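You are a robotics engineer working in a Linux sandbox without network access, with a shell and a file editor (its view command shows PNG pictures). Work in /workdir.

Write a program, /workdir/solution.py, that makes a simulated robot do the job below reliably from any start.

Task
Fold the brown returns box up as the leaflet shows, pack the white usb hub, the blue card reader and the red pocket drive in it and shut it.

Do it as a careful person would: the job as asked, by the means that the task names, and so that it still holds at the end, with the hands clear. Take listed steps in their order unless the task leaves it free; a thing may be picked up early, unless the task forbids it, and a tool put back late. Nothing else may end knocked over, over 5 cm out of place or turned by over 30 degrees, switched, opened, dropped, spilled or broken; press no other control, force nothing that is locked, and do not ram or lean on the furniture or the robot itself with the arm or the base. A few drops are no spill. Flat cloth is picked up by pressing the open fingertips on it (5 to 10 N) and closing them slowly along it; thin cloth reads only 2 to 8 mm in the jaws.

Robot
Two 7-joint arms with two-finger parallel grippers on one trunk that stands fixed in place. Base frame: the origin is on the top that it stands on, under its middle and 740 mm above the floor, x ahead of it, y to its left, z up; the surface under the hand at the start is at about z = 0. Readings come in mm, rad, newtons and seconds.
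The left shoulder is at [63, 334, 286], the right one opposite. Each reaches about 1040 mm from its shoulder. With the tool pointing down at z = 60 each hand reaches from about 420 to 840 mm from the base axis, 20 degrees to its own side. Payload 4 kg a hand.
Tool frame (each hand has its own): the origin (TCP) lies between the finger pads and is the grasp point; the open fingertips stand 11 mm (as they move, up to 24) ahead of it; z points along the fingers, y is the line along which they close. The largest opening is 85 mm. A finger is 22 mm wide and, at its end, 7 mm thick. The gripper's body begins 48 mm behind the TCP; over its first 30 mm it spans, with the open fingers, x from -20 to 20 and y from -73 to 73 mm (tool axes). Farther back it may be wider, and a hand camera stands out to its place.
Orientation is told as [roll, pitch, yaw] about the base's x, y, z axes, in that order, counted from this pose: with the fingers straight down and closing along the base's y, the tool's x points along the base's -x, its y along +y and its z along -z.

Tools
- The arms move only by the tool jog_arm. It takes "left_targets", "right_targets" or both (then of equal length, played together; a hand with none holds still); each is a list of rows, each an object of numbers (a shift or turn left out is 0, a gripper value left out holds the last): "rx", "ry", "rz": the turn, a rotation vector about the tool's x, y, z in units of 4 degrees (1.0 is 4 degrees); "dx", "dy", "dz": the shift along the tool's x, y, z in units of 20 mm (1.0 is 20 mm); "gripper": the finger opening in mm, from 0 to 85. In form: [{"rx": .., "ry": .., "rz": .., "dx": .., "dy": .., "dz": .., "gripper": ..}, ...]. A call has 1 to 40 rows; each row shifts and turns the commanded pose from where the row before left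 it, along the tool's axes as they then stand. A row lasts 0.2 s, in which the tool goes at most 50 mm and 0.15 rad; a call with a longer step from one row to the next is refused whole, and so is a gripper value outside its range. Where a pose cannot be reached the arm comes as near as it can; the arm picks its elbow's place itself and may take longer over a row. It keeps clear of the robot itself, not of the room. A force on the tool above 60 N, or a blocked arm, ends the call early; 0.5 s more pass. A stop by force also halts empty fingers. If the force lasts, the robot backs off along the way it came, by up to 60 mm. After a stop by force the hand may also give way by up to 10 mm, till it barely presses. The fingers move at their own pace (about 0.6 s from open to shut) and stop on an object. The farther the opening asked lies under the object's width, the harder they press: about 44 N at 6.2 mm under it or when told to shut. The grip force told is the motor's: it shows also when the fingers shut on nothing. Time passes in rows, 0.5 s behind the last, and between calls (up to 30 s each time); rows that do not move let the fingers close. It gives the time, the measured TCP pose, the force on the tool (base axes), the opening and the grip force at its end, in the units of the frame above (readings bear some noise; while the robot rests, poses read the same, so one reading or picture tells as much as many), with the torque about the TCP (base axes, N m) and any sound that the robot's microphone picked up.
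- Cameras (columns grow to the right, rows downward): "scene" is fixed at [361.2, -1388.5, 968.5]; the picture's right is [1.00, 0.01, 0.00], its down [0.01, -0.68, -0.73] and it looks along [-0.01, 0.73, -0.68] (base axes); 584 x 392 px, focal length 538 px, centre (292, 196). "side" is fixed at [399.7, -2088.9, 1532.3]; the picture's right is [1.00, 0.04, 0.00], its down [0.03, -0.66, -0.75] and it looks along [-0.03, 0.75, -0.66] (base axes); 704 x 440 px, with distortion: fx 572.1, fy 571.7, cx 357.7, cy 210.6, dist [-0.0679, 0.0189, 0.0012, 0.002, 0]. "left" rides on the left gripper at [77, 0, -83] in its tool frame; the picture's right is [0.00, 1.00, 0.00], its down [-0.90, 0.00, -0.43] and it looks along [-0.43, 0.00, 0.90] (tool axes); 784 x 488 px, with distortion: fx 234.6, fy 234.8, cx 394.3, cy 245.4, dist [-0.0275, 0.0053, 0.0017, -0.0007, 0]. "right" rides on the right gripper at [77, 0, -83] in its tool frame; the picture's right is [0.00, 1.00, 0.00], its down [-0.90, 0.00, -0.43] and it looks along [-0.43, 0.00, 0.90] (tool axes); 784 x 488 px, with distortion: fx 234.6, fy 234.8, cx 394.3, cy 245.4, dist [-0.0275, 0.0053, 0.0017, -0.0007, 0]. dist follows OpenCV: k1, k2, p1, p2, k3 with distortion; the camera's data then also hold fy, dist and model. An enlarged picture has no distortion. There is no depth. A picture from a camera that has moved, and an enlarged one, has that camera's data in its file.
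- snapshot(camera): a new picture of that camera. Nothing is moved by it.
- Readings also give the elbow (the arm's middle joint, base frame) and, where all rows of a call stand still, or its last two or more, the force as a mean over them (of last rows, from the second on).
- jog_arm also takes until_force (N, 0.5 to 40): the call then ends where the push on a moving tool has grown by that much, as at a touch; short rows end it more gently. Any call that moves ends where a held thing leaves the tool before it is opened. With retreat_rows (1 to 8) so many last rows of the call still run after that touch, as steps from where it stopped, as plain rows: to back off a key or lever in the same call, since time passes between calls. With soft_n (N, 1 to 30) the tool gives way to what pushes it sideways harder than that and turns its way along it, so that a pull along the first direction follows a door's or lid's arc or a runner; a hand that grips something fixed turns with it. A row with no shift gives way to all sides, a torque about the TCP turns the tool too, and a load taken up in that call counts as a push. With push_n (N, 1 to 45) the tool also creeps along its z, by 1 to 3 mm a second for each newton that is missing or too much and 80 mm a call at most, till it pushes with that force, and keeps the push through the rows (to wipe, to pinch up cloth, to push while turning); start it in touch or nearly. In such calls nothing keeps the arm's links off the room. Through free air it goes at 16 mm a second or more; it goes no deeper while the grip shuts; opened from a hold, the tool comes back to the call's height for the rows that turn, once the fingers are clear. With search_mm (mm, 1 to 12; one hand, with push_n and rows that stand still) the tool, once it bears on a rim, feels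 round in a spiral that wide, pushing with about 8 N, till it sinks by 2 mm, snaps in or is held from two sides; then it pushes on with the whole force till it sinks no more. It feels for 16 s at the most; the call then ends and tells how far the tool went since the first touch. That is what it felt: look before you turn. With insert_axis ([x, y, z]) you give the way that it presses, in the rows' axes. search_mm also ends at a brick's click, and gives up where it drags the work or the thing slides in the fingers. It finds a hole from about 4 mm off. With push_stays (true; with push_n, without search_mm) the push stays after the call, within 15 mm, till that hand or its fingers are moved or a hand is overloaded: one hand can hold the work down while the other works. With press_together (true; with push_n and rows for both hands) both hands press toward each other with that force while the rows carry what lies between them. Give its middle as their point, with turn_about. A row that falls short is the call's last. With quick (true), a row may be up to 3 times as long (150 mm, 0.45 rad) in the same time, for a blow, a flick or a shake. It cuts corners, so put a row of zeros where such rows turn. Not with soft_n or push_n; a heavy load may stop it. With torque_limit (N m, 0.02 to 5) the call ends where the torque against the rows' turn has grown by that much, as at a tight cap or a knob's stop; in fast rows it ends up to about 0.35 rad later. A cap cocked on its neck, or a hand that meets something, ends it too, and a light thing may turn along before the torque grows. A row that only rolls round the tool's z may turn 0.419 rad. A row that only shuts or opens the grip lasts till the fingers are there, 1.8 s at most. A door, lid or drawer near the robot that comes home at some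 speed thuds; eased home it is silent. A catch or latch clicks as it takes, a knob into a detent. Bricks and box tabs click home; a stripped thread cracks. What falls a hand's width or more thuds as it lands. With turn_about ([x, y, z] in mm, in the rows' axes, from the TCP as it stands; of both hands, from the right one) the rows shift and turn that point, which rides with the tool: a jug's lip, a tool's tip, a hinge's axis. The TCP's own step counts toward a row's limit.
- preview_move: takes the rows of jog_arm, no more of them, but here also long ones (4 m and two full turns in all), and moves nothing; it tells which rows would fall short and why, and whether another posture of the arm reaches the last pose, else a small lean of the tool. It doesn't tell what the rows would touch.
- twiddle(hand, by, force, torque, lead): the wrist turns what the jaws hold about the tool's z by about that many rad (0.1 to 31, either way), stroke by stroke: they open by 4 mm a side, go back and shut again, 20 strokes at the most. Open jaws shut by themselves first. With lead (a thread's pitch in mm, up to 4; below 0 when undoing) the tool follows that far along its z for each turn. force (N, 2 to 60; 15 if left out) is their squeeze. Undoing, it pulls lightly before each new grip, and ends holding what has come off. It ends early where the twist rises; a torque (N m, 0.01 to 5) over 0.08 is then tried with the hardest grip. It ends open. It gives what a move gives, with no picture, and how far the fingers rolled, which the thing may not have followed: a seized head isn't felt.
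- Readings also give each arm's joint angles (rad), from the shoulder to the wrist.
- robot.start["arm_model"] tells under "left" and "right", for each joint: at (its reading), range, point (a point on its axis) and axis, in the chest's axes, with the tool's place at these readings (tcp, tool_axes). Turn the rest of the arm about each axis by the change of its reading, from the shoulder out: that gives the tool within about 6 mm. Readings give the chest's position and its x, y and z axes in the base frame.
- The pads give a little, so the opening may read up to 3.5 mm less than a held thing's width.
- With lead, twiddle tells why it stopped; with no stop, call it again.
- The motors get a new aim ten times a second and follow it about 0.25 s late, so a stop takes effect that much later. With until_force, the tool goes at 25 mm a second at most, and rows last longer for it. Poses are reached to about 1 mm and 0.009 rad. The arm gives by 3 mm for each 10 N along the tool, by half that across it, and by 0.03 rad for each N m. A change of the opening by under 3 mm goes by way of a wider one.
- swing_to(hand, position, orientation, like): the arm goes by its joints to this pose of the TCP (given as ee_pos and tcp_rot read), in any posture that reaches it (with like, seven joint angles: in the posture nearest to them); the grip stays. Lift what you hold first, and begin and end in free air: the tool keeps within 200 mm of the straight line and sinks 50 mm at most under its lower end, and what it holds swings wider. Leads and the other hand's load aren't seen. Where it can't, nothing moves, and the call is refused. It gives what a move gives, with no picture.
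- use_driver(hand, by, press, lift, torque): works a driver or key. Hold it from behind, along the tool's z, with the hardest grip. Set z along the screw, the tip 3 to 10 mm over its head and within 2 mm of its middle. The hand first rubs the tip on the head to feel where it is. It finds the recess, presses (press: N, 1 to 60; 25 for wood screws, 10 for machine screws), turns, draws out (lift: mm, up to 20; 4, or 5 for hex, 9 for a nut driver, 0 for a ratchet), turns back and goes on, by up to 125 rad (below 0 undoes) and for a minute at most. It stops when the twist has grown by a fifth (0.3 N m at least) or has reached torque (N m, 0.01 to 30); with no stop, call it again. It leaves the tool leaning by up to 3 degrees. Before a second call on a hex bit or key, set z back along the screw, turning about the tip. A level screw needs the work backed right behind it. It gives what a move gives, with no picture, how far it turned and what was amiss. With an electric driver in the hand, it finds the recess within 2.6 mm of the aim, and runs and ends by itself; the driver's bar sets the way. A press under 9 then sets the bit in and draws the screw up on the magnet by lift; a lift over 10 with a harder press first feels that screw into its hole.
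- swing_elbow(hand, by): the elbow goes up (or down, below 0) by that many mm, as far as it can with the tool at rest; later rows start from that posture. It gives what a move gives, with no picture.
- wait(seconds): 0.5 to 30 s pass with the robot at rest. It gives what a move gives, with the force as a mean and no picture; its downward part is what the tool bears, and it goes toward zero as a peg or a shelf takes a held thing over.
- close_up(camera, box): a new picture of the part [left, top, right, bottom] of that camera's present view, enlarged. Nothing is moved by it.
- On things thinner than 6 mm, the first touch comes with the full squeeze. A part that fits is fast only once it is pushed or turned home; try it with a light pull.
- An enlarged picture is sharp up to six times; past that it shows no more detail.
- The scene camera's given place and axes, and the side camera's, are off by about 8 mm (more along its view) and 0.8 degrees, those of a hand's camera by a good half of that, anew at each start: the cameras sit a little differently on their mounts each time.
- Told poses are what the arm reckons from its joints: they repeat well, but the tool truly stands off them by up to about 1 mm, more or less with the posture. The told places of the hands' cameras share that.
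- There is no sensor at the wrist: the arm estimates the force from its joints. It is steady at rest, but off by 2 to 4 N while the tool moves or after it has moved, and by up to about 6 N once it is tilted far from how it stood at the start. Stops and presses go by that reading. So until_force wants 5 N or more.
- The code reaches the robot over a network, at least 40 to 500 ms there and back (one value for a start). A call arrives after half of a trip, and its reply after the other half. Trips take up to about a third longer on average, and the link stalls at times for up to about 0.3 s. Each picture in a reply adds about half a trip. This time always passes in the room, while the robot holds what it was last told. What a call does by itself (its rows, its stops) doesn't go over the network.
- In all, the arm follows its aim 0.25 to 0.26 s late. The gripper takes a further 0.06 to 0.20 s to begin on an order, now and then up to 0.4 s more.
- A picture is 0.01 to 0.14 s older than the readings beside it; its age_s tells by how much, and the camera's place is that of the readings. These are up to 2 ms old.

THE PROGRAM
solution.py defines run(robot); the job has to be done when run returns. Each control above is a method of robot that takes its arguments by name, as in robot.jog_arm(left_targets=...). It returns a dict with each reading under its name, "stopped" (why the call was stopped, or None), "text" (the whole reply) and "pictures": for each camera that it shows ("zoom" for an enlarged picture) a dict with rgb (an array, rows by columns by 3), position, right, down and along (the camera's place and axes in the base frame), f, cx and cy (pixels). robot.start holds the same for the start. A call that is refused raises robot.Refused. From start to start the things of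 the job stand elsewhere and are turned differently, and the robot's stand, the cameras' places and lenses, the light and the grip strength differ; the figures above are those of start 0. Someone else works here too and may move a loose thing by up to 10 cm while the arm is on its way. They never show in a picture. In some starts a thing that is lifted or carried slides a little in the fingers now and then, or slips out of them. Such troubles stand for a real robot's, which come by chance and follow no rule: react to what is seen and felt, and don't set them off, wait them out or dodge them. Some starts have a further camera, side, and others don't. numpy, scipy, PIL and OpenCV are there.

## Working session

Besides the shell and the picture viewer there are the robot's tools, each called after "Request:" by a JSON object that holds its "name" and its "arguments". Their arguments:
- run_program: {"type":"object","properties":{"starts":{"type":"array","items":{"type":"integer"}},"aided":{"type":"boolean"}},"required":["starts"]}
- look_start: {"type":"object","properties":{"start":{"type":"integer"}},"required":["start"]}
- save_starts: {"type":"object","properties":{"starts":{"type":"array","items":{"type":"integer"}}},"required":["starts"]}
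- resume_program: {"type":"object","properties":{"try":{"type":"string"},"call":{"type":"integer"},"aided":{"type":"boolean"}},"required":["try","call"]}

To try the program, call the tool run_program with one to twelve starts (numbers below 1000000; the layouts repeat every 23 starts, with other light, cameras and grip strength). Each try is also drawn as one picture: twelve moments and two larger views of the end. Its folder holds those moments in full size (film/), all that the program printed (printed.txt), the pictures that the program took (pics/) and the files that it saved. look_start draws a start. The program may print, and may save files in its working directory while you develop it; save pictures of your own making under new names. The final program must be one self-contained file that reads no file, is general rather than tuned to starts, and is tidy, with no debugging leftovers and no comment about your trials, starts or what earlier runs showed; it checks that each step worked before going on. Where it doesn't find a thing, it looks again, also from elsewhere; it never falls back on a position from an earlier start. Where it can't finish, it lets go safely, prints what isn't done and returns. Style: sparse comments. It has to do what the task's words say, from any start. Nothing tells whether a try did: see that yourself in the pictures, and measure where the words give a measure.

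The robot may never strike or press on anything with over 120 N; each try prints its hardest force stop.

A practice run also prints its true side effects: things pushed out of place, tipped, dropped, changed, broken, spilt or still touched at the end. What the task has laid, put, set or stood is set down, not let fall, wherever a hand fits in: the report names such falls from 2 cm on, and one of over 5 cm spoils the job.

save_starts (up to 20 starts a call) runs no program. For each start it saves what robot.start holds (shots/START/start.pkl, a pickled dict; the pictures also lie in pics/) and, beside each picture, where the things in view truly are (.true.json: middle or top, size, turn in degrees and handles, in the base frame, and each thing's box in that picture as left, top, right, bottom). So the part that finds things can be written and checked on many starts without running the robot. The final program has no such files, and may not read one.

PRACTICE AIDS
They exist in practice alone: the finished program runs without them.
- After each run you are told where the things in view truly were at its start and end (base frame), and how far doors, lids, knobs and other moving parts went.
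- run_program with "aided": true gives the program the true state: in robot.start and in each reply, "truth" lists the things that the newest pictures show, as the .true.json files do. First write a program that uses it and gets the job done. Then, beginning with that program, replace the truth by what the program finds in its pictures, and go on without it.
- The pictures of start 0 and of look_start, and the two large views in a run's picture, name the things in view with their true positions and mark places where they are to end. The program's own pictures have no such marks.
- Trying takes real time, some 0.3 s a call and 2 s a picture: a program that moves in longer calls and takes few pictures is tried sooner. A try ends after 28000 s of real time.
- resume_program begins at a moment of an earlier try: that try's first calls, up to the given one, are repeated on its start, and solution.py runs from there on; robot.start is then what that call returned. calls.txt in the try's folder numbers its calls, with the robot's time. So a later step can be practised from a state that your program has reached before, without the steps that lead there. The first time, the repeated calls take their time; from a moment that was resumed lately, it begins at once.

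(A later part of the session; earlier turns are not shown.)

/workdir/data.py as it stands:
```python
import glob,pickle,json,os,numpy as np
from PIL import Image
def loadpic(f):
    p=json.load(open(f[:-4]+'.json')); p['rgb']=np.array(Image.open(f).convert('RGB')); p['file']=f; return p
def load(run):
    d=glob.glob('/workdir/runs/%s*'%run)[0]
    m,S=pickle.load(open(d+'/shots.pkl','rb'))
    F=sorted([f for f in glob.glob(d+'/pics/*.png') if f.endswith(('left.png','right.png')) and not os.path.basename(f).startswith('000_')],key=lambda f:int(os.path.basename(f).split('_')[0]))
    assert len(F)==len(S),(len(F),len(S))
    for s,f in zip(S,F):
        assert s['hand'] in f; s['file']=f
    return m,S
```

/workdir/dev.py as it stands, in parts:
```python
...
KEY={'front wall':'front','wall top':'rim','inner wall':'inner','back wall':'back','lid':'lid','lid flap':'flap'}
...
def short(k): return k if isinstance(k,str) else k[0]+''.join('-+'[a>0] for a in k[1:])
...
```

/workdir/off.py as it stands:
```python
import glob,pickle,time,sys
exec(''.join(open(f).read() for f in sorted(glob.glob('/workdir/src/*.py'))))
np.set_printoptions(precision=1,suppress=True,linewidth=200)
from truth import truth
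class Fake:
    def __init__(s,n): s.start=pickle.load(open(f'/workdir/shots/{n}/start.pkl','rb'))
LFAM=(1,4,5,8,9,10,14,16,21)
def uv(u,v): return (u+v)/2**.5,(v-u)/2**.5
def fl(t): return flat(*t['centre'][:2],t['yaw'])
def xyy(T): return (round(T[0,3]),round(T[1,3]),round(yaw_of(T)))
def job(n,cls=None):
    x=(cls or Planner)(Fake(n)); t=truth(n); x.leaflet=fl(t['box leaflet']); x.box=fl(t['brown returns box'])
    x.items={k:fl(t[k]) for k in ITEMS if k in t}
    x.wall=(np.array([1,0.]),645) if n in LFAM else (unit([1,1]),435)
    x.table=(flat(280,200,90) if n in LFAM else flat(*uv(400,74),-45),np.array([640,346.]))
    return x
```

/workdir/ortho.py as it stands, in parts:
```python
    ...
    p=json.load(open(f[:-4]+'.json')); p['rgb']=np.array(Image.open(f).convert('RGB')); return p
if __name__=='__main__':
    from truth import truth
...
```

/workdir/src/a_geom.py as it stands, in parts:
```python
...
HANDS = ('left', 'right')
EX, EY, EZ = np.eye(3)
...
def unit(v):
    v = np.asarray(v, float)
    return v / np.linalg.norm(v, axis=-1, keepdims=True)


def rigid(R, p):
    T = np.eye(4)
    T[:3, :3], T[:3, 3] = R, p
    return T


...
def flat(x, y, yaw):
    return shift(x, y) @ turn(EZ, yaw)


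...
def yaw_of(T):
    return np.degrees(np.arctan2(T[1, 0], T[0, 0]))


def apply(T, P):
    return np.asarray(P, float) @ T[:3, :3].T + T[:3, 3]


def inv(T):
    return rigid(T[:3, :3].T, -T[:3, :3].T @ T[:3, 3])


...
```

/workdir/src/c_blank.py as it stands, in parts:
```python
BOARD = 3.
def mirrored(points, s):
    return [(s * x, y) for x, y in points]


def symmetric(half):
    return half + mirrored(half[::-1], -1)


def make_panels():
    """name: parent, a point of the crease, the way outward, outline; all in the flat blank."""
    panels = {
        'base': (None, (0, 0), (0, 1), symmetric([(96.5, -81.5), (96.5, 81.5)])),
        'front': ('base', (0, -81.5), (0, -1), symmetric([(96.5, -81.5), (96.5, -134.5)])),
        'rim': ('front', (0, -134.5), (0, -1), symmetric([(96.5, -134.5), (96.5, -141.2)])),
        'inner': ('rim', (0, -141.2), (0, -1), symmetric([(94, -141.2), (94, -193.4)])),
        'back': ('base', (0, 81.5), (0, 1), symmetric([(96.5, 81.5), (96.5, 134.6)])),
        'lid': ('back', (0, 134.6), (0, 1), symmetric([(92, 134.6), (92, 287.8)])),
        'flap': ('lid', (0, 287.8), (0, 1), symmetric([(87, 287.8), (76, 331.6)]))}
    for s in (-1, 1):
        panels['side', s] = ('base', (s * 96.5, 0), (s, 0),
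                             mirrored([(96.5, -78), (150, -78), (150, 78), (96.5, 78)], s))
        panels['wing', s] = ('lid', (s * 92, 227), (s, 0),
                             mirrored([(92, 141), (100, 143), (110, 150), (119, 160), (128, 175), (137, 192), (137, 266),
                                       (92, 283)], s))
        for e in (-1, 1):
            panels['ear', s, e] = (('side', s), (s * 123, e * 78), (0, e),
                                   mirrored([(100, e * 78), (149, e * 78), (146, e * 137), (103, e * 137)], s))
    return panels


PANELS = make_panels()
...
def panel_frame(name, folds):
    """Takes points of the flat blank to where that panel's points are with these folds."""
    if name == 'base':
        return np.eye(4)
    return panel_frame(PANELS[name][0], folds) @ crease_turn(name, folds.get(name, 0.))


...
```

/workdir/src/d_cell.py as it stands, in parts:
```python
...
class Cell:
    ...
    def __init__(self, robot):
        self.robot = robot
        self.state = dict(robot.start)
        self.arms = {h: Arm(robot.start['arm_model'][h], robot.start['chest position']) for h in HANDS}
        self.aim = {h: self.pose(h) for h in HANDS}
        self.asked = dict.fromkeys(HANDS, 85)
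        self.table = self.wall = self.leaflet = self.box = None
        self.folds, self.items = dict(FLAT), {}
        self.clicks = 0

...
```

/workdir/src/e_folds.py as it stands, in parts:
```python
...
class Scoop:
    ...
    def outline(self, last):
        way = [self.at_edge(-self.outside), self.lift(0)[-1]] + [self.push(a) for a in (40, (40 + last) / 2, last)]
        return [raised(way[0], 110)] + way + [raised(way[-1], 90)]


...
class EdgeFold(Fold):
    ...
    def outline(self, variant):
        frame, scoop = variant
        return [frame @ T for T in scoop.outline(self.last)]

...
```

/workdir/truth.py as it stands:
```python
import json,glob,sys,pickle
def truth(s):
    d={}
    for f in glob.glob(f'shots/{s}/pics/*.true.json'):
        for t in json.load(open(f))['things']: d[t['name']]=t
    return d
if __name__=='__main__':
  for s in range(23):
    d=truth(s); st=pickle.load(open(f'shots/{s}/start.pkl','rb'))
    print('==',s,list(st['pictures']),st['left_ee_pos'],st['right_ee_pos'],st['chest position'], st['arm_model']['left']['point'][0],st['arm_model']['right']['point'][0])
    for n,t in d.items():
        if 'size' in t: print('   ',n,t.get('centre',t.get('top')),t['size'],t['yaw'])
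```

```bash
cd /workdir && cat > p2.py <<'E'
from off import *
from data import *
def chroma(rgb):
    L=np.log(cv2.GaussianBlur(rgb.astype('f4'),(0,0),.8)+3); return np.stack([L[...,0]-L[...,1],L[...,2]-L[...,1],L[...,1]],-1)
def table(C):
    c=C[::3,::3].reshape(-1,3); g=c[(c[:,0]<-.1)&(c[:,1]<.1)&(c[:,1]>c[:,0]-.15)&(c[:,2]>3.7)]
    return np.median(g,0),len(g)/len(c)
T=[]
for n in list(range(23))+list(range(100,120)):
    st=pickle.load(open(f'shots/{n}/start.pkl','rb'))
    for cam,p in st['pictures'].items():
        T.append((*table(chroma(p['rgb']))[0],table(chroma(p['rgb']))[1]))
np.set_printoptions(precision=2); print(np.nanpercentile(T,[0,2,10,50,90,98,100],axis=0))
ims=[]
for run in ('060_start12','060_start4','056'):
  m,S=load(run)
  for hand in HANDS:
    H=np.zeros((300,400)); A=np.zeros((300,400,3)); tb=[]
    for s in S:
        if s['hand']!=hand: continue
        rgb=loadpic(s['file'])['rgb']; C=chroma(rgb); t,f=table(C); tb.append((*t,f))
    tb=np.array(tb); t=np.median(tb[tb[:,3]>.1],0)[:3]; print(run,hand,t,np.percentile(tb[tb[:,3]>.05],[0,100],axis=0).T.ravel())
    for s in S[::2]+S[1::8]:
        if s['hand']!=hand: continue
        rgb=loadpic(s['file'])['rgb'][:290]; C=(chroma(rgb)-t).reshape(-1,3); ok=C[:,2]>-1.3
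        i=np.clip(((.6-C[ok,1])*300).astype(int),0,299); j=np.clip(((C[ok,0]+.3)*300).astype(int),0,399)
        np.add.at(H,(i,j),1); np.add.at(A,(i,j),rgb.reshape(-1,3)[ok])
    im=(A/np.maximum(H,1)[...,None]); im=im/np.maximum(im.max(-1,keepdims=True),1)*255*np.clip(np.log1p(H)/9,0,1)[...,None]
    im=im.astype('u1')
    for k in range(0,400,30): im[:,k:k+1][::4]=120
    for k in range(0,300,30): im[k:k+1][:,::4]=120
    ims.append(cv2.resize(im,None,fx=1.5,fy=1.5))
Image.fromarray(np.vstack([np.hstack(ims[0::2]),np.hstack(ims[1::2])])).save('v/a.png')
E
python3 p2.py
```

```text
[[-0.33 -0.27  4.18  0.01]
 [-0.32 -0.26  4.34  0.11]
 [-0.3  -0.23  4.48  0.16]
 [-0.24 -0.18  4.61  0.23]
 [-0.19 -0.14  4.83  0.33]
 [-0.15 -0.1   4.91  0.39]
 [-0.11 -0.06  5.02  0.46]]
060_start12 left [-0.2  -0.21  4.64] [-0.21 -0.18 -0.23 -0.19  4.39  4.88  0.05  0.5 ]
060_start12 right [-0.22 -0.18  4.63] [-0.23 -0.19 -0.21 -0.15  4.16  4.87  0.15  0.5 ]
060_start4 left [-0.31 -0.14  4.57] [-0.32 -0.29 -0.15 -0.12  4.51  4.59  0.11  0.47]
060_start4 right [-0.22 -0.2   4.54] [-0.23 -0.2  -0.21 -0.18  4.36  4.71  0.19  0.38]
056 left [-0.22 -0.21  4.59] [-0.23 -0.21 -0.23 -0.19  4.35  4.85  0.15  0.39]
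056 right [-0.23 -0.21  4.68] [-0.24 -0.21 -0.23 -0.19  4.39  4.91  0.15  0.54]
```

View /workdir/v/a.png

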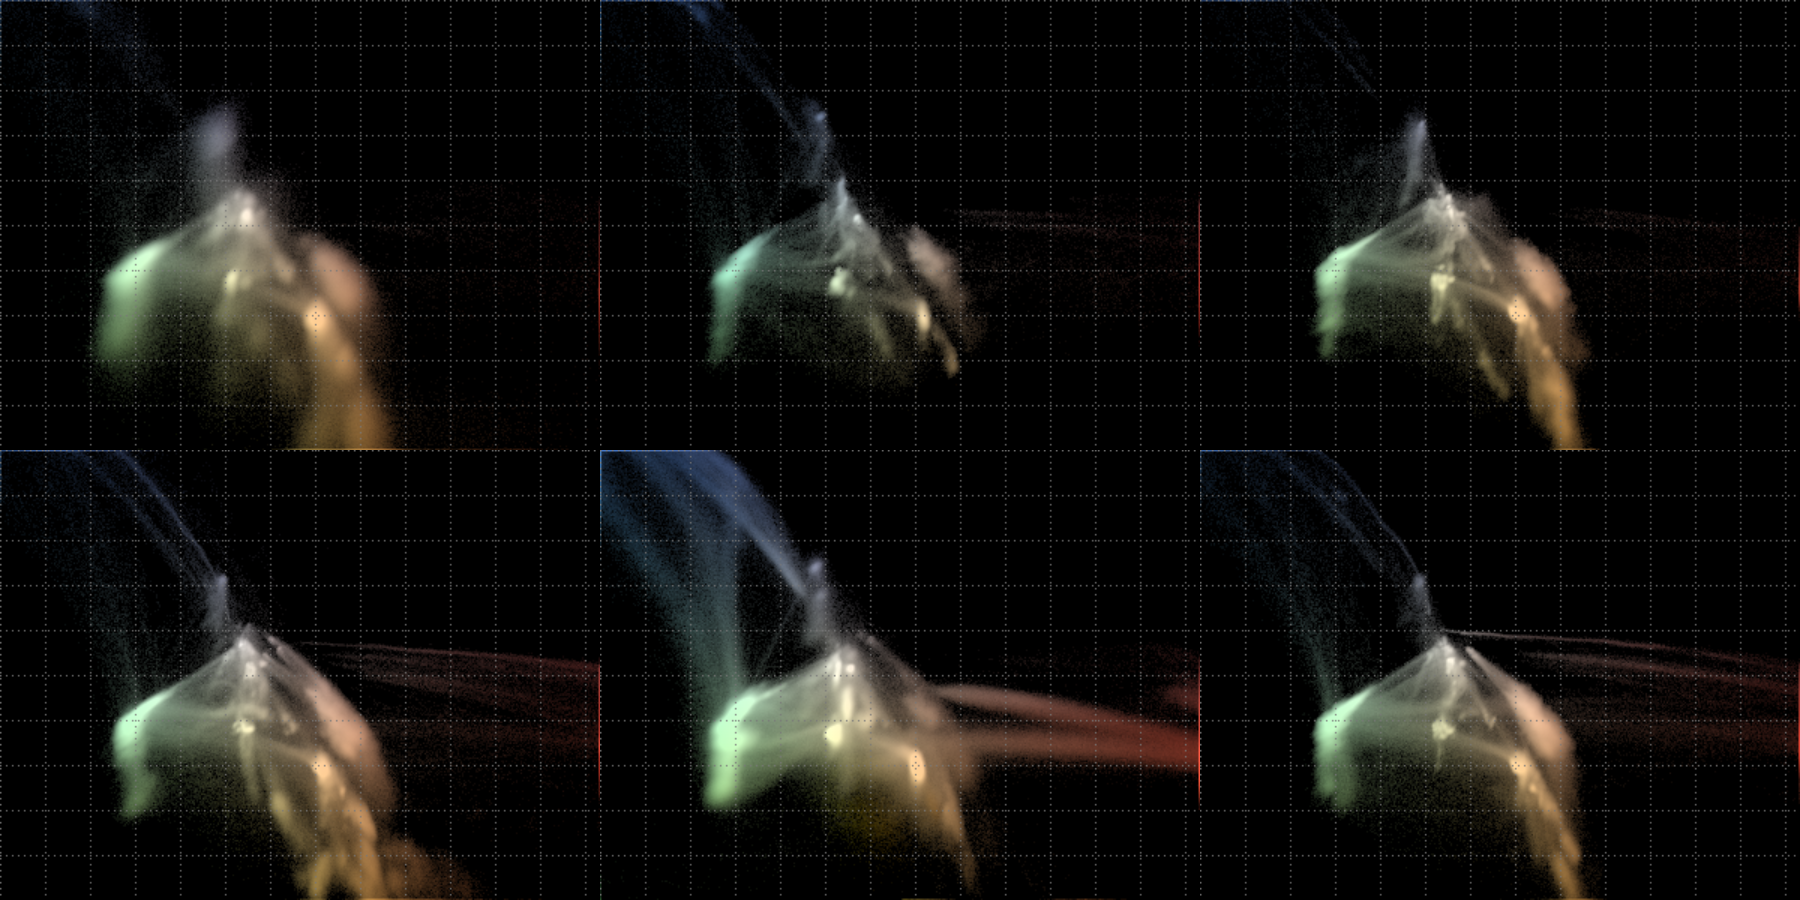

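```bash
cd /workdir && cp -r src bak/src_060 && git --version >/dev/null 2>&1; mv src/g_eyes.py src/g2_eyes.py; cat > src/g1_view.py <<'E'


def sort_colours(a, b, light):
    """From the logarithms of red/green, blue/green and green, each counted from the table's own."""
    table = (abs(a) < .13) & (abs(b + .08) < .21) & (light > -1.8)
    card = (abs(a - .47) < .16) & (b < .45 - 1.2 * a) & (light > -2.2)
    return {'table': table, 'card': card, 'off': ~table, 'ground': table | card,
            'white': (abs(a - .26) < .09) & (abs(b - .16) < .11) & (light > -.5),
            'red': (a > .52) & (b > -.15) & (light > -2), 'blue': (a < .13) & (b > .3) & (light > -1.5)}


class View:
    """An undistorted picture, sorted into colours. Views of one camera share its tints and its mount's error."""

    def __init__(self, picture, tints, mount):
        self.f = np.array([picture['f'], picture.get('fy', picture['f'])])
        self.centre = np.array([picture['cx'], picture['cy']]) - .5
        self.told = rigid(np.transpose([picture[k] for k in ('right', 'down', 'along')]), picture['position'])
        self.mount, rgb = mount, picture['rgb']
        if picture.get('dist') is not None:
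            rgb = cv2.undistort(rgb, np.vstack([np.column_stack([np.diag(self.f), self.centre]), EZ]), np.array(picture['dist']))
        r, g, b = np.moveaxis(np.log(cv2.GaussianBlur(rgb.astype('f4'), (0, 0), .7) + 2), -1, 0)
        shade = np.stack([r - g, b - g, g])
        green = shade[:, (r < g - .06) & (b < g + .05) & (b > r - .15) & (g > 3.7)]
        if green.size > .06 * g.size:
            tints.append(np.median(green, 1))
        tint = np.median(tints or [(-.24, -.18, 4.6)], 0)
        self.colours = sort_colours(*shade - tint[:, None, None])
        self.size = np.array(g.shape[::-1])

    def project(self, P, mount=None):
        """Pixels, and pixels per mm; the latter is 0 for what is not in front of the camera."""
        mount = self.mount if mount is None else mount
        local = apply(inv(self.told @ rigid(cv2.Rodrigues(np.radians(mount[3:]))[0], mount[:3])), P)
        depth = np.maximum(local[..., 2], 10)
        return local[..., :2] / depth[..., None] * self.f + self.centre, np.where(depth > 10, self.f[0] / depth, 0)

    def read(self, image, pixels):
        u, v = np.moveaxis(np.clip(pixels + 1.5, 0, self.size + 1).astype(int), -1, 0)
        return np.pad(image, 1)[v, u]

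    def silhouette(self, slabs):
        """Stretches of the slabs' edges that bound the whole: number, face, pixel, outward normal, pixels per mm."""
        mask = np.zeros(self.size[::-1], 'u1')
        for slab in slabs:
            pixels, scale = self.project(slab)
            if scale.any():
                cv2.fillConvexPoly(mask, cv2.convexHull((pixels[scale > 0] * 8).astype('i4')), 1, shift=3)
        (A, a), (B, b) = (self.project(np.concatenate([np.roll(slab, k, 0) for slab in slabs])) for k in (0, 1))
        number = np.tile(np.nonzero((a * b).all(1))[0], 2)
        normal = unit((A - B)[number].sum(1)[:, ::-1] * (1, -1) + 1e-9) * np.repeat((1, -1), len(number) // 2)[:, None]
        middle, scale = self.project(stretches(slabs))
        face = np.argmax(np.sum(middle[number] * normal[:, None], -1), 1)
        pixel = middle[number, face]
        keep = (np.abs(pixel - self.size / 2) < self.size / 2 - 5).all(1)
        for out in (2, 4):
            keep &= self.read(mask, pixel + out * normal) == 0
        return number[keep], face[keep], pixel[keep], normal[keep], scale[number, face][keep]

    def edges(self, pixel, normal, reach, inside, outside):
        """How many pixels outward from each point the one colour gives way to the other; nan where it does not."""
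        t = np.arange(-60, 60.1, .5)
        lines = (pixel[:, None] + t[:, None] * normal[:, None]).astype('f4')
        sign = self.colours[inside].astype('f4') - self.colours[outside]
        s = cv2.remap(cv2.GaussianBlur(sign, (0, 0), .9), lines, None, cv2.INTER_LINEAR)
        crossing = (s > 0) & (np.roll(s, -1, 1) <= 0) & (np.roll(s, 5, 1) > .4) & (np.roll(s, -6, 1) < -.4)
        far = np.where(crossing, np.abs(t), 999)
        rows, k = np.arange(len(s)), np.argmin(far[:, :-1], 1)
        offset = t[k] + .5 * s[rows, k] / np.maximum(s[rows, k] - s[rows, k + 1], 1e-6)
        return np.where(far[rows, k] < np.minimum(reach + 1, 55), offset, np.nan)


def slab(outline, thickness, spacing):
    """Nodes (n, 2, 3) round the lower and the upper face of a convex slab."""
    nodes = np.concatenate([np.linspace(a, b, 1 + int(np.hypot(*np.subtract(a, b)) / spacing), endpoint=False)
                            for a, b in zip(outline, outline[1:] + outline[:1])])
    return np.stack([np.column_stack([nodes, np.full(len(nodes), z)]) for z in (0, thickness)], 1)


def rectangle(x, y):
    return symmetric([(x, -y), (x, y)])


def stretches(slabs):
    return np.concatenate([(slab + np.roll(slab, 1, 0)) / 2 for slab in slabs])


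class Shape:
    """A thing's slabs as a function of its numbers, of which the first are x, y and yaw."""

    def __init__(self, parts, inside, outside):
        self.parts, self.inside, self.outside = parts, inside, outside

    def slabs(self, x):
        return [apply(flat(*x[:3]), part) for part in self.parts(x[3:])]

    def fit(self, views, x, spread, reaches=(24, 12, 6, 4, 3), mounts=()):
        """Moves the numbers, and these cameras' mounts, till the silhouette lies on the edges in the views."""
        n, prior = len(x), np.concatenate([x, *(0 * m for m in mounts)])
        x, spread = np.concatenate([x, *mounts]), np.concatenate([spread, *[MOUNT_SPREAD] * len(mounts)])
        for reach in reaches:
            slabs, rows = self.slabs(x[:n]), []
            nudged = np.array([stretches(self.slabs(x[:n] + .1 * d)) for d in np.eye(n)])
            for view in views:
                number, face, pixel, normal, scale = view.silhouette(slabs)
                if not len(number):
                    continue
                change = np.zeros((len(x), len(number), 2))
                change[:n] = view.project(nudged[:, number, face])[0] - pixel
                for k in (n + 6 * i for i, mount in enumerate(mounts) if mount is view.mount):
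                    points = stretches(slabs)[number, face]
                    change[k:k + 6] = [view.project(points, view.mount + .1 * d)[0] - pixel for d in np.eye(6)]
                offset = view.edges(pixel, normal, reach * scale, self.inside, self.outside)
                row = np.column_stack([np.sum(change * normal, -1).T * 10, offset]) / np.hypot(.5, .7 * scale)[:, None]
                rows.append(row[np.isfinite(offset)])
            rows, step = np.concatenate(rows or [np.zeros((0, len(x) + 1))]), 0 * x
            J, r = rows[:, :-1], rows[:, -1]
            for _ in range(5):
                weight = .3 / (1 + ((r - J @ step) / (reach / 2.5)) ** 2)
                step = np.linalg.solve(J.T * weight @ J + np.diag(spread ** -2.), J.T @ (weight * r) + (prior - x) / spread ** 2)
            x = x + step
            for i, mount in enumerate(mounts):
                mount[:] = x[n + 6 * i:n + 6 * i + 6]
        return x[:n]

    def verdict(self, views, x, slack=3):
        """The shares of the silhouette that the views bear out and that they contradict."""
        slabs, good, bad, total = self.slabs(x), 0, 0, 1
        for view in views:
            _, _, pixel, normal, scale = view.silhouette(slabs)
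            step = normal * (1.5 + slack * scale[:, None])
            own, rest = view.colours[self.inside], view.colours[self.outside]
            good += np.sum(view.read(own, pixel - step) & view.read(rest, pixel + step))
            bad += np.sum(view.read(rest, pixel - step) | view.read(own, pixel + step))
            total += len(pixel)
        return good, bad

    def candidates(self, views, x, places, margin, count=6):
        """The few of the places (x, y, yaw) where the thing's colour is found inside it and the ground's around it."""
        parts = self.parts(x[3:])
        pairs = [(part[:, 1], part[:, 1].mean(0)) for part in parts]
        inner = np.concatenate([nodes + (middle - nodes) * .3 for nodes, middle in pairs])
        outer = np.concatenate([nodes + unit((nodes - middle) * (1, 1, 0) + 1e-6) * margin for nodes, middle in pairs]) * (1, 1, 0)
        for part in parts:
            hull = cv2.convexHull(part[..., :2].reshape(-1, 2).astype('f4'))
            outer = outer[[cv2.pointPolygonTest(hull, (float(u), float(v)), True) < -margin / 3 for u, v, _ in outer]]
        inner, outer = (points[::1 + len(points) // 50] for points in (inner, outer))
        merit = np.zeros(len(places))
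        for view in views:
            own, rest = (view.colours[colour].astype('f4') for colour in (self.inside, self.outside))
            for yaw in np.unique(places[:, 2]):
                some = places[:, 2] == yaw
                for points, image in (inner, 2 * own - 2 * rest), (outer, rest - own / 2):
                    pixels, scale = view.project(apply(flat(0, 0, yaw), points) + places[some, None] * (1, 1, 0))
                    merit[some] += np.mean(view.read(image, pixels) * (scale > 0), 1)
        found = []
        for _ in range(count):
            found.append(np.append(places[np.argmax(merit)], x[3:]))
            away = np.abs(places - found[-1][:3])
            merit[(np.hypot(away[:, 0], away[:, 1]) < 2 * margin) & (np.abs(away[:, 2] - 180) > 160)] = -99
        return found


MOUNT_SPREAD = np.array([3, 3, 3, .35, .35, .35])
CREASES = [name for name in PANELS if name != 'base']
PANEL_SLABS = {name: slab(panel[3], BOARD, 9) for name, panel in PANELS.items()}
BOX = Shape(lambda angles: [apply(panel_frame(name, dict(zip(CREASES, angles))), nodes) for name, nodes in PANEL_SLABS.items()],
            'card', 'table')
E
cat > p3.py <<'E'
from off import *
from data import *
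def true_box(s): return fl(s['truth']['brown returns box'])
def views_of(S):
    tints={h:[] for h in HANDS}; mounts={h:np.zeros(6) for h in HANDS}
    return [View(loadpic(s['file']),tints[s['hand']],mounts[s['hand']]) for s in S],mounts
def nums(T): return np.array([T[0,3],T[1,3],yaw_of(T)])
def draw(view,file,shape,x,k=2):
    p=loadpic(file); K=np.vstack([np.column_stack([np.diag(view.f),view.centre]),EZ])
    im=cv2.undistort(p['rgb'],K,np.array(p['dist'])) if p.get('dist') is not None else p['rgb']
    im=cv2.resize(im,None,fx=k,fy=k,interpolation=cv2.INTER_CUBIC)
    _,_,px,nm,sc=view.silhouette(shape.slabs(x))
    if len(px):
      off=view.edges(px,nm,4*sc,shape.inside,shape.outside)
      for q,o in zip(px,off): cv2.circle(im,tuple(((q+.5)*k*4-2).astype(int)),5,(255,0,0) if np.isnan(o) else (255,255,0),-1,cv2.LINE_AA,2)
    return im
if __name__=='__main__':
  np.set_printoptions(precision=2)
  for run in ('060_start12','060_start4','056','060_start9','060_start1/.'):
    m,S=load(run); S=[s for s in S if 'survey' in s['why']]; V,mounts=views_of(S)
    tr=nums(true_box(S[-1])); x=np.append(tr+(5,-5,2),np.zeros(len(CREASES))); sp=np.array([50,50,20]+[1e-3]*len(CREASES))
    t=time.time(); x1=BOX.fit(V,x,sp); x2=BOX.fit(V,x1,sp,(12,8,6,4,3,3),list(mounts.values()))
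    print(run,len(V),tr,x1[:3]-tr,x2[:3]-tr,mounts,BOX.verdict(V,x2),time.time()-t)
    pickle.dump((mounts,x2),open('/tmp/cal_%s.pkl'%run.strip('/.'),'wb'))
    if run=='060_start4':
        O=[]
        for v in V[2:]:
            xs,ys=np.meshgrid(np.arange(-215,350,.33),np.arange(-165,165,.33)); P=apply(flat(*x2[:3]),np.stack([ys,xs,0*xs+2],-1))
            px=v.project(P)[0].astype('f4'); O.append(cv2.remap(v.colours['card'].astype('f4')-v.colours['table'],px,None,cv2.INTER_LINEAR))
        im=np.repeat(np.clip(128+127*np.sum(O,0)/np.maximum(1,np.sum(np.abs(O),0)),0,255).astype('u1')[...,None],3,2)
        for n,(_,_,_,o) in PANELS.items(): cv2.polylines(im,[((np.array(o)[:,::-1]+(215,165))/.33).astype('i4')],True,(255,0,0),1)
        Image.fromarray(im).save('v/a.png')
E
OMP_NUM_THREADS=1 python3 p3.py
```

```text
060_start12 8 [ 231. -211.   66.] [-1.98  0.2   0.42] [-0.23 -0.32 -0.04] {'left': array([-1.52, -3.85, -4.58,  0.13,  0.05,  0.35]), 'right': array([ 2.47, -1.16, -5.83,  0.13,  0.23, -0.14])} (np.int64(1126), np.int64(22)) 0.6269829273223877
060_start4 8 [146. 151.  -6.] [-1.3  -3.37 -0.35] [-1.73 -0.91 -0.52] {'left': array([-4.63,  0.14,  8.72, -0.13,  0.79,  0.08]), 'right': array([-0.31,  1.4 , -5.06, -0.1 , -0.02, -0.16])} (np.int64(727), np.int64(19)) 0.6237282752990723
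056 8 [ 245. -365.   54.] [ 1.07 -1.19  0.85] [0.45 0.09 0.06] {'left': array([ 2.55, -5.62,  2.91, -0.1 , -0.81,  0.36]), 'right': array([-2.69,  0.66, -3.8 , -0.07, -0.21,  0.76])} (np.int64(1071), np.int64(29)) 0.6356892585754395
060_start9 7 [ 91. 168.  -1.] [-2.3   0.04  0.11] [-0.39 -0.37 -0.09] {'left': array([ -4.16,  -0.8 , -11.1 ,  -0.28,  -0.27,   0.38]), 'right': array([-1.36,  4.66, -5.88,  0.28,  0.35,  0.08])} (np.int64(595), np.int64(25)) 0.5843527317047119Traceback (most recent call last):
  File "/workdir/p3.py", line 20, in <module>
    m,S=load(run); S=[s for s in S if 'survey' in s['why']]; V,mounts=views_of(S)
        ~~~~^^^^^
  File "/workdir/data.py", line 6, in load
    d=glob.glob('/workdir/runs/%s*'%run)[0]
      ~~~~~~~~~~~~~~~~~~~~~~~~~~~~~~~~~~^^^
IndexError: list index out of range
```

View /workdir/v/a.png

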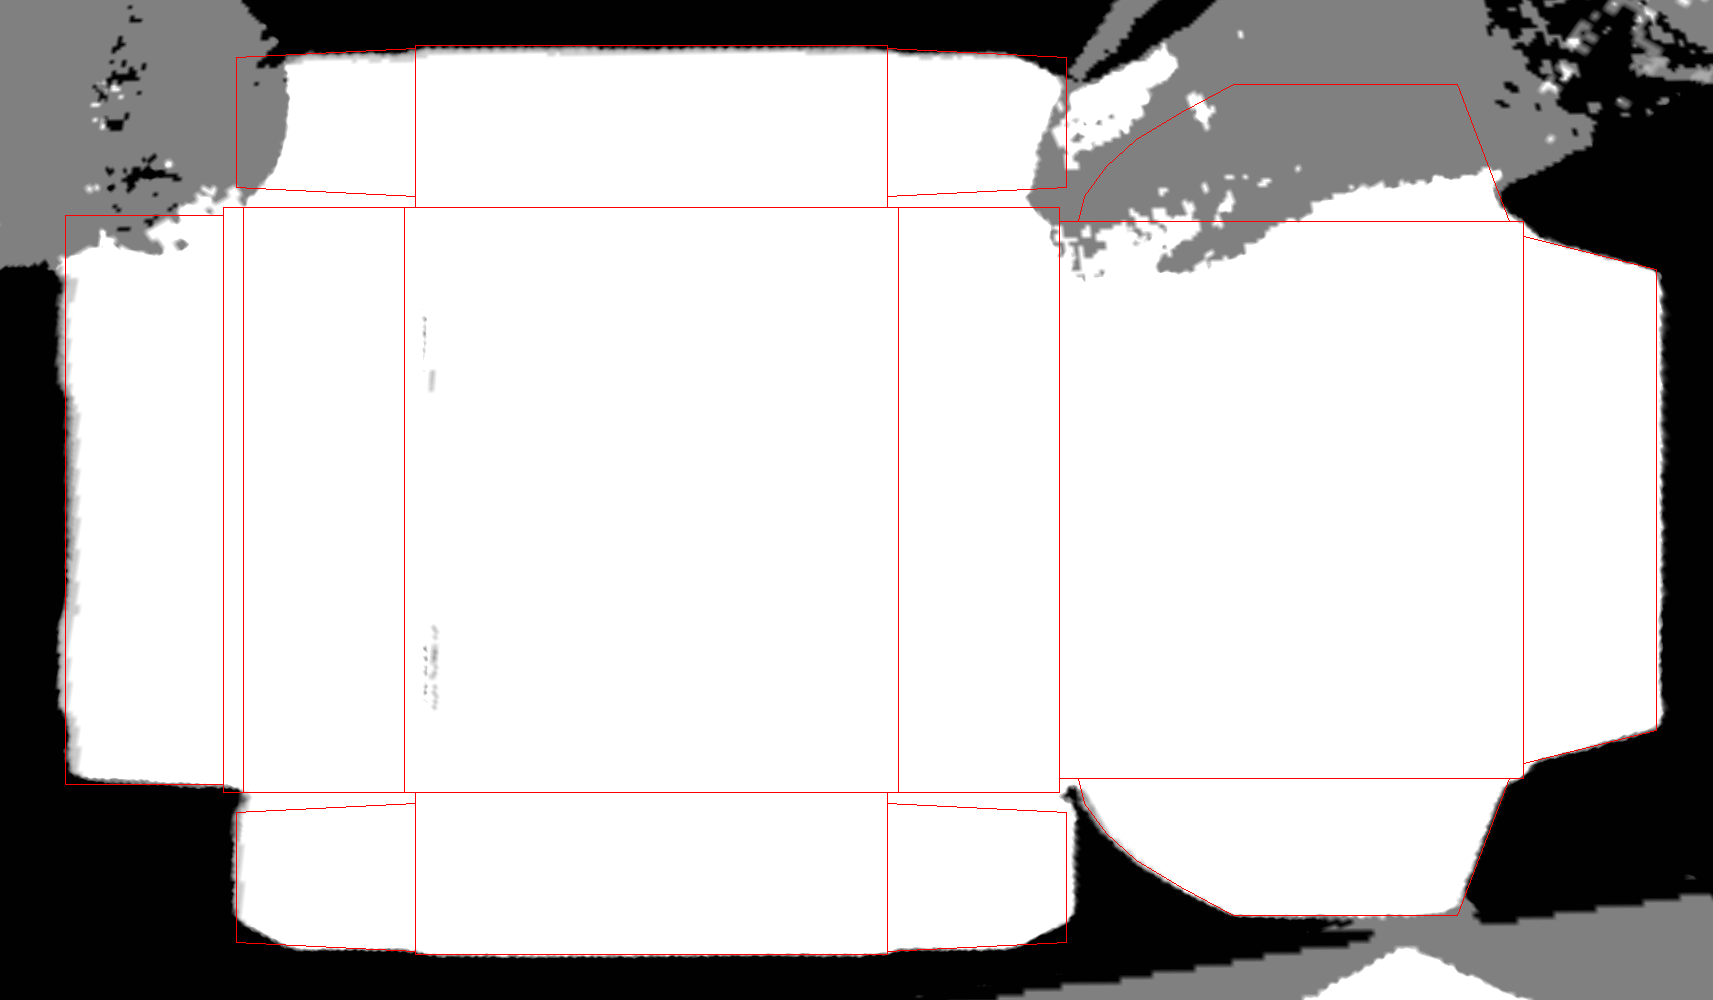

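```bash
cd /workdir && sed -i 's/MOUNT_SPREAD = np.array(\[3, 3, 3, .35/MOUNT_SPREAD = np.array([3, 3, 7, .35/' src/g1_view.py && sed -i "s#d=glob.glob('/workdir/runs/%s\*'%run)\[0\]#d=sorted(glob.glob('/workdir/runs/%s*'%run))[0]#" data.py && cat > p4.py <<'E'
from p3 import *
np.set_printoptions(precision=2)
O=[]
for run in ('060_start12','056'):
    m,S=load(run); V,mounts=views_of(S); cal,_=pickle.load(open('/tmp/cal_%s.pkl'%run,'rb'))
    for h in HANDS: mounts[h][:]=cal[h]
    i=[k for k,s in enumerate(S) if 'make' in s['why']][0]; sel=range(i-1,i+4)
    tr=nums(true_box(S[i])); x=np.append(tr,np.zeros(len(CREASES))); sp=np.array([50,50,20]+[1e-3]*len(CREASES))
    x=BOX.fit([V[k] for k in sel],x,sp,(8,6,4,3,3),list(mounts.values())); print(x[:3]-tr,mounts,cal)
    A=0;W=0
    for k in sel:
        v=V[k]; xs,ys=np.meshgrid(np.arange(-215,350,.3),np.arange(-165,165,.3)); P=apply(flat(*x[:3]),np.stack([ys,xs,0*xs+3],-1))
        px,sc=v.project(P); px=px.astype('f4'); p=loadpic(S[k]['file']); K=np.vstack([np.column_stack([np.diag(v.f),v.centre]),EZ])
        im=cv2.remap(cv2.undistort(p['rgb'],K,np.array(p['dist'])),px,None,cv2.INTER_CUBIC)
        g=cv2.erode(cv2.morphologyEx(v.colours['ground'].astype('u1'),cv2.MORPH_CLOSE,np.ones((7,7))),np.ones((5,5)))
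        d=unit(P-v.told[:3,3]); w=cv2.remap(g.astype('f4'),px,None,cv2.INTER_LINEAR)*(sc*-d[...,2])**5+1e-9
        A=A+im*w[...,None]; W=W+w
    im=(A/W[...,None]).astype('u1')
    for n,(_,_,_,o) in PANELS.items(): cv2.polylines(im,[((np.array(o)[:,::-1]+(215,165))/.3).astype('i4')],True,(255,0,0),1)
    Image.fromarray(im).save('v/o_%s.png'%run)
E
OMP_NUM_THREADS=1 python3 p4.py
```

```text
[-0.37  0.21  0.19] {'left': array([ 0.36, -2.26, -6.27,  0.19, -0.05,  0.26]), 'right': array([ 1.1 , -1.7 , -6.78,  0.05,  0.45, -0.2 ])} {'left': array([-1.52, -3.85, -4.58,  0.13,  0.05,  0.35]), 'right': array([ 2.47, -1.16, -5.83,  0.13,  0.23, -0.14])}
[1.48 0.74 0.17] {'left': array([ 1.33, -4.78,  3.66,  0.05, -0.64, -0.04]), 'right': array([ 1.47,  4.23, -2.25,  0.13, -0.25,  0.18])} {'left': array([ 2.55, -5.62,  2.91, -0.1 , -0.81,  0.36]), 'right': array([-2.69,  0.66, -3.8 , -0.07, -0.21,  0.76])}
```

View /workdir/v/o_060_start12.png

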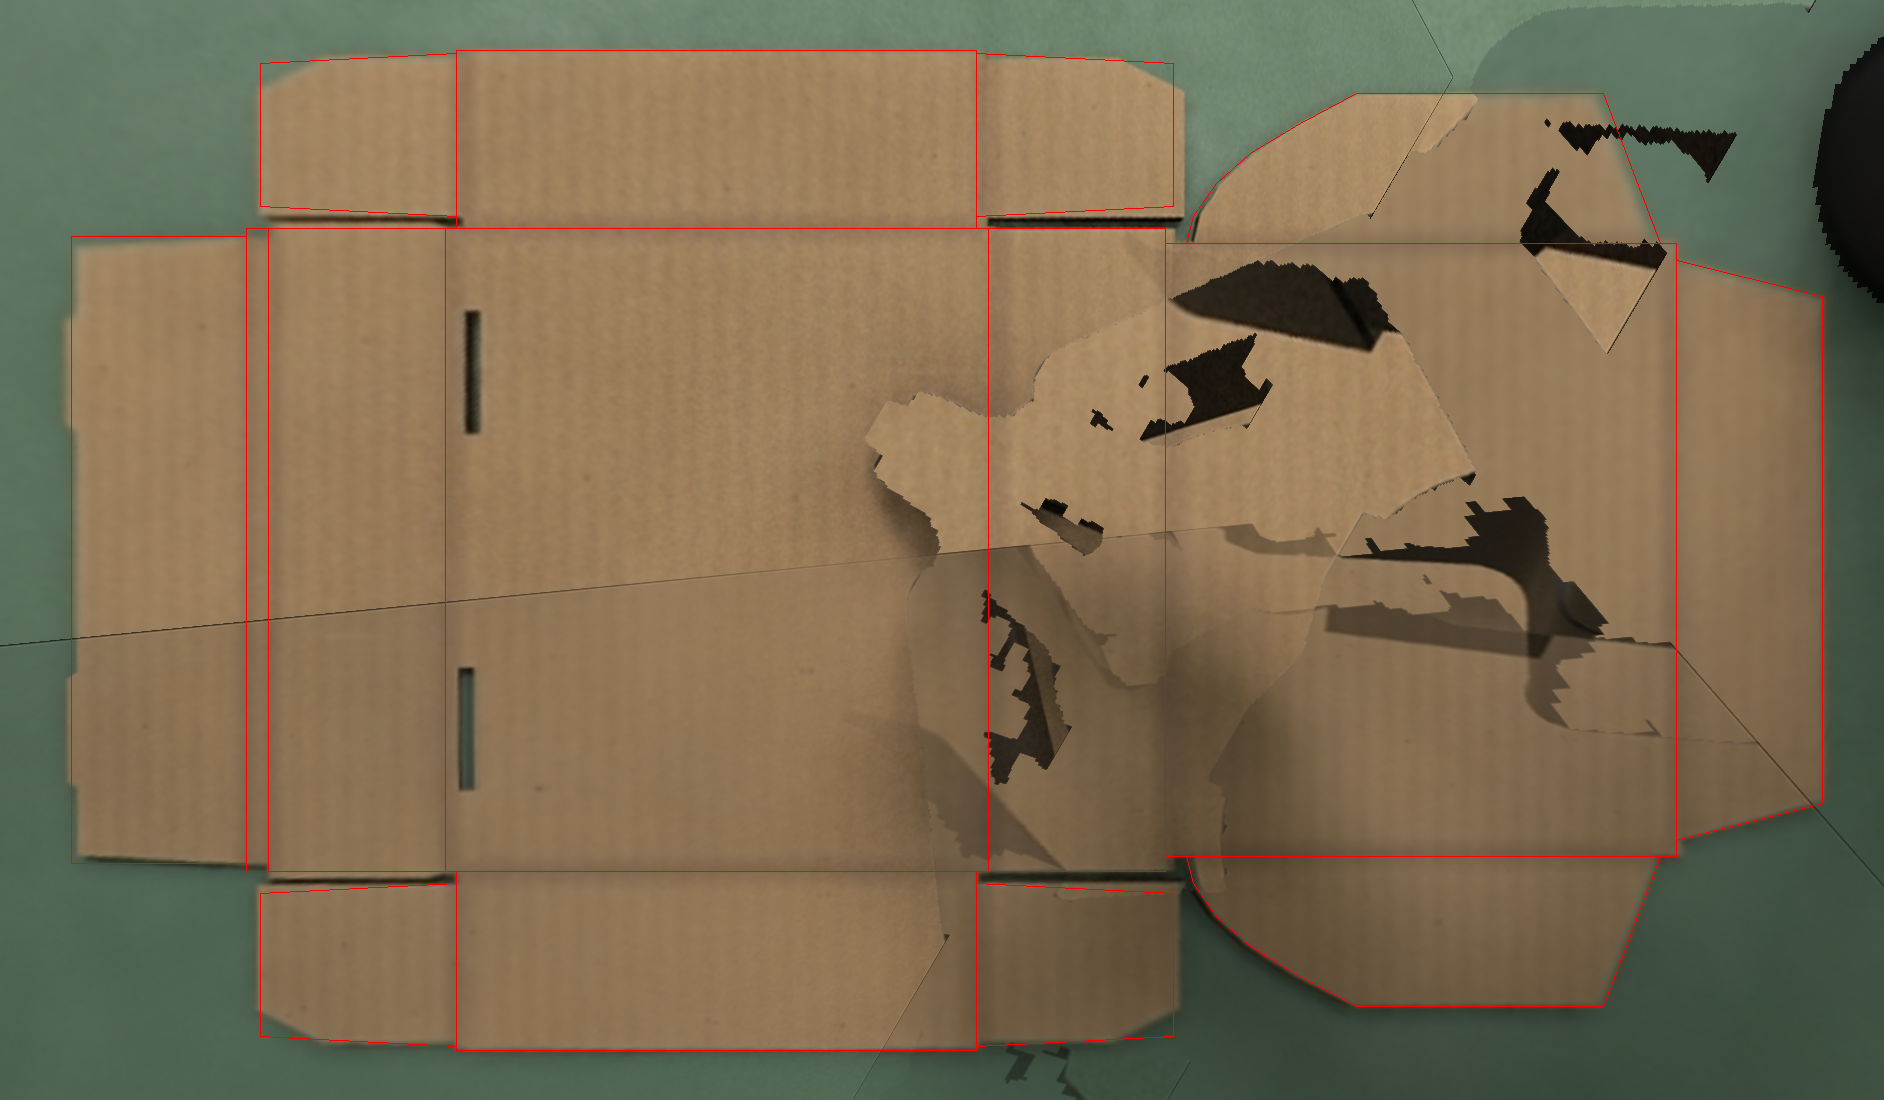

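```bash
cd /workdir && python3 - <<'E'
from off import *
acc={}
for n in list(range(23))+list(range(100,120)):
    t=truth(n); I=inv(fl(t['brown returns box']))
    for k,v in t.items():
        if 'now' in v:
            for key,val in v.items():
                if isinstance(val,list) and len(val)==3 and max(map(abs,val))>5 and key!='size': acc.setdefault((k,key),[]).append(apply(I,val))
print(t['brown returns box left front ear'] if 'brown returns box left front ear' in t else [v for v in t.values() if 'now' in v][0])
for k,v in acc.items(): print(k,len(v),np.mean(v,0))
E
```

```text
{'name': 'brown returns box right back ear', 'centre': [280.0, 244.0, 2.0], 'handles': [[278.0, 267.0, 2.0]], 'moves': 'turns', 'axis': [0.99, -0.11, 0.0], 'pivot': [278.0, 215.0, 2.0], 'now': 0.0, 'shut_open': [90.0, 0.0], 'box': [340, 28, 385, 75]}
('brown returns box inner wall', 'centre') 36 [  -0.2 -167.3    2. ]
('brown returns box inner wall', 'pivot') 36 [  -0.3 -141.2    2. ]
('brown returns box wall top', 'centre') 34 [  -0.1 -138.     2. ]
('brown returns box wall top', 'pivot') 34 [  -0.2 -134.5    2. ]
('brown returns box front wall', 'centre') 35 [  -0.1 -108.3    2. ]
('brown returns box front wall', 'pivot') 35 [ -0.1 -81.5   2. ]
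('brown returns box right back ear', 'centre') 36 [123.1 107.5   2. ]
('brown returns box right back ear', 'pivot') 36 [123.8  78.2   2. ]
('brown returns box right side', 'centre') 42 [123.1  -0.    2. ]
('brown returns box right side', 'pivot') 42 [96.4  0.1  2. ]
('brown returns box right front ear', 'centre') 42 [ 122.8 -107.3    2. ]
('brown returns box right front ear', 'pivot') 42 [123.6 -78.    2. ]
('brown returns box left front ear', 'centre') 26 [-123.1 -107.1    2. ]
('brown returns box left front ear', 'pivot') 26 [-124.   -77.8    2. ]
('brown returns box right lid wing', 'centre') 26 [112.6 214.6   2. ]
('brown returns box right lid wing', 'pivot') 26 [ 92.2 211.5   2. ]
('brown returns box back wall', 'centre') 24 [  0.1 108.4   2. ]
('brown returns box back wall', 'pivot') 24 [-0.1 81.7  2. ]
('brown returns box left side', 'centre') 23 [-123.3    0.3    2. ]
('brown returns box left side', 'pivot') 23 [-96.5   0.2   2. ]
('brown returns box left back ear', 'centre') 8 [-123.2  107.9    2. ]
('brown returns box left back ear', 'pivot') 8 [-123.5   78.5    2. ]
('brown returns box lid', 'centre') 8 [ -0.2 211.2   2. ]
('brown returns box lid', 'pivot') 8 [ -0.1 134.8   2. ]
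('brown returns box lid flap', 'centre') 2 [ -0.1 309.9   2. ]
('brown returns box lid flap', 'pivot') 2 [ -0.2 287.9   2. ]
```

```bash
cd /workdir && python3 - <<'E'
import re
s=open('src/c_blank.py').read()
s=s.replace("symmetric([(94, -141.2), (94, -193.4)])","symmetric([(94, -141.2), (91.5, -193.2)])")
s=s.replace("mirrored([(100, e * 78), (149, e * 78), (146, e * 137), (103, e * 137)], s))","mirrored([(100, e * 78), (149, e * 78), (147.7, e * 119), (138.5, e * 138),\n                                             (100.3, e * 138)], s))")
s=s.replace("(137, 266),\n                                       (92, 283)]","(137, 265),\n                                       (92, 282.5)]")
open('src/c_blank.py','w').write(s)
s=open('src/g1_view.py').read()
s=s[:s.index("CREASES = ")]+'''CREASES = [name for name in PANELS if name != 'base']
CARD = [(name, slab(panel[3], BOARD, 9)) for name, panel in PANELS.items()] + \\
       [('inner', slab(mirrored([(37.5, -190), (70.5, -190), (70.5, -196), (37.5, -196)], s), BOARD, 9)) for s in (-1, 1)]
BOX = Shape(lambda angles: [apply(panel_frame(name, dict(zip(CREASES, angles))), part) for name, part in CARD], 'card', 'table')
'''
open('src/g1_view.py','w').write(s)
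E
cat > p5.py <<'E'
from p3 import *
from dev import KEY,short
np.set_printoptions(precision=1)
run=sys.argv[1]
m,S=load(run); V,mounts=views_of(S)
i=[k for k,s in enumerate(S) if 'make' in s['why']][0]; sel=range(i-1,i+4)
x=np.append(nums(true_box(S[i])),np.zeros(len(CREASES))); sp=np.array([50,50,20]+[1e-3]*len(CREASES))
x=BOX.fit([V[k] for k in sel],x,sp,(12,8,6,4,3,3),list(mounts.values())); print(mounts)
ims=[]
for k,s in enumerate(S):
    if k<i-1 or s['why'][-1]=='spot' or (s['why'][-1]=='glance' and s['hand']=='left'): continue
    vs=[V[k]] if s['why'][-1]=='overlook' else V[k-1:k+1]
    tf={KEY.get(a,a):v['now'] for a,v in s['truth'].items() if 'now' in v}
    tr=np.append(nums(true_box(s)),[tf.get(c,0) for c in CREASES]); x0=np.append(nums(s['box']),[s['folds'][c] for c in CREASES])
    x0[:3]+=(3,-3,1)
    sp=np.array([20,20,8]+[5 if abs(s['folds'][c])>.5 else .3 for c in CREASES])
    x=BOX.fit(vs,x0,sp,(12,6,4,3)); d=x-tr; g,b=BOX.verdict(vs,x)
    print(s['n'],s['why'][-1][:4],d[:3],g,b,' '.join('%s %.0f%+.0f'%(short(c),tr[3+j],d[3+j]) for j,c in enumerate(CREASES) if abs(d[3+j])>2.5))
    if s['why'][-1]=='overlook' and s['why'][-2]=='work': ims.append(draw(V[k],s['file'],BOX,x)[:620,400:1240])
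ims=ims[1::2][:6]+[ims[0]*0]*6
Image.fromarray(np.vstack([np.hstack(ims[:2]),np.hstack(ims[2:4]),np.hstack(ims[4:6])])).save('v/a.png')
E
sed -i '1s/^/try: np\nexcept NameError: import numpy as np/' dev.py; OMP_NUM_THREADS=1 python3 p5.py 060_start12
```

```text
{'left': array([-1. , -3.2, -6.1,  0.1,  0.1,  0.2]), 'right': array([ 1.9, -1.4, -7. ,  0.1,  0.4, -0.2])}
79 over [-0.5  0.6  0.3] 202 0 
84 glan [-0.6  0.6  0.2] 208 18 
92 glan [-0.8  0.7  0.2] 209 20 
115 over [-0.7  0.2 -0.2] 205 1 
119 glan [ 0.1  0.  -0.2] 254 23 
126 glan [-1.1  0.7 -0.2] 174 47 ear++ -13-4
147 over [-1.8  0.2  0.4] 215 4 
151 glan [-0.6  0.   0.3] 238 18 
158 glan [-1.3  0.3  0.3] 155 17 
172 over [-0.3 -0.   0.3] 203 3 
176 glan [-0.4 -0.6  0.3] 266 40 
183 glan [ 0.1 -0.2  0.3] 179 52 side+ 87+3
197 over [0.1 0.  0.2] 196 0 
201 glan [0.7 0.3 0.2] 244 3 
208 glan [0.7 0.1 0.1] 186 12 
222 over [0.2 0.5 0.2] 183 3 
227 glan [-0.1 -0.4  0.1] 279 7 
236 over [0.4 0.1 0.2] 183 1 
240 glan [0.7 0.8 0.3] 252 4 
248 glan [-0.3  0.8  0.3] 163 12 
262 over [-0.5  0.9  0.3] 186 0 
266 glan [0.3 0.4 0.4] 177 62 
273 glan [-1.6  0.3  0.4] 85 66 
289 over [-0.6 -0.6  0.5] 181 2 front 37+3 rim 22-6 inner 1+5
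293 glan [-0.1  0.5  0.6] 198 44 
300 glan [1.4 0.5 0.4] 119 36 
321 over [-0.7  0.6  0.6] 237 1 rim 58+4
325 glan [-0.8 -0.2  0.4] 333 1 
331 glan [-0.3 -0.8  0.5] 236 2 
357 over [ 0.2 -0.1  0.6] 202 0 ear-- 90-7 ear+- 90-6
361 glan [ 0.9 -0.7  0.6] 257 11 front 90-4
369 glan [ 1.3 -0.8  0.7] 243 10 front 90-4
390 over [-0.7  0.5  0.1] 185 0 
395 glan [1.5 0.3 0. ] 323 1 ear-+ 85-3 ear++ 85-3
405 over [-1.   1.   0.4] 180 0 
411 glan [2.  2.3 0.8] 191 2 front 90-5
418 glan [2.5 2.2 0.7] 145 6 front 90-5 wing+ 91+5
440 over [0.4 1.2 0.1] 178 1 
444 glan [ 0.2  0.5 -0.1] 200 9 side+ 89-5
451 glan [-0.1 -0.3 -0.1] 146 13 side+ 89-5 wing+ 91-3
472 over [ 0.  -1.4  0. ] 174 1 flap 71-3
476 glan [ 0.1 -1.6  0.1] 202 0 front 90+3 flap 71-3
483 glan [ 0.3 -0.5  0.1] 115 11 front 90-5 flap 70-3
499 over [-0.6  0.6  0.4] 194 1 
545 glan [1.  0.5 0.1] 166 20 side+ 89+4 wing+ 91-6 ear++ 86-5
549 glan [ 1.3 -0.2  0. ] 121 29 side+ 89+5 ear+- 90-3
574 over [-0.1 -0.5  0.1] 145 0 lid 94-6 ear-+ 90-4 ear++ 90-4
```

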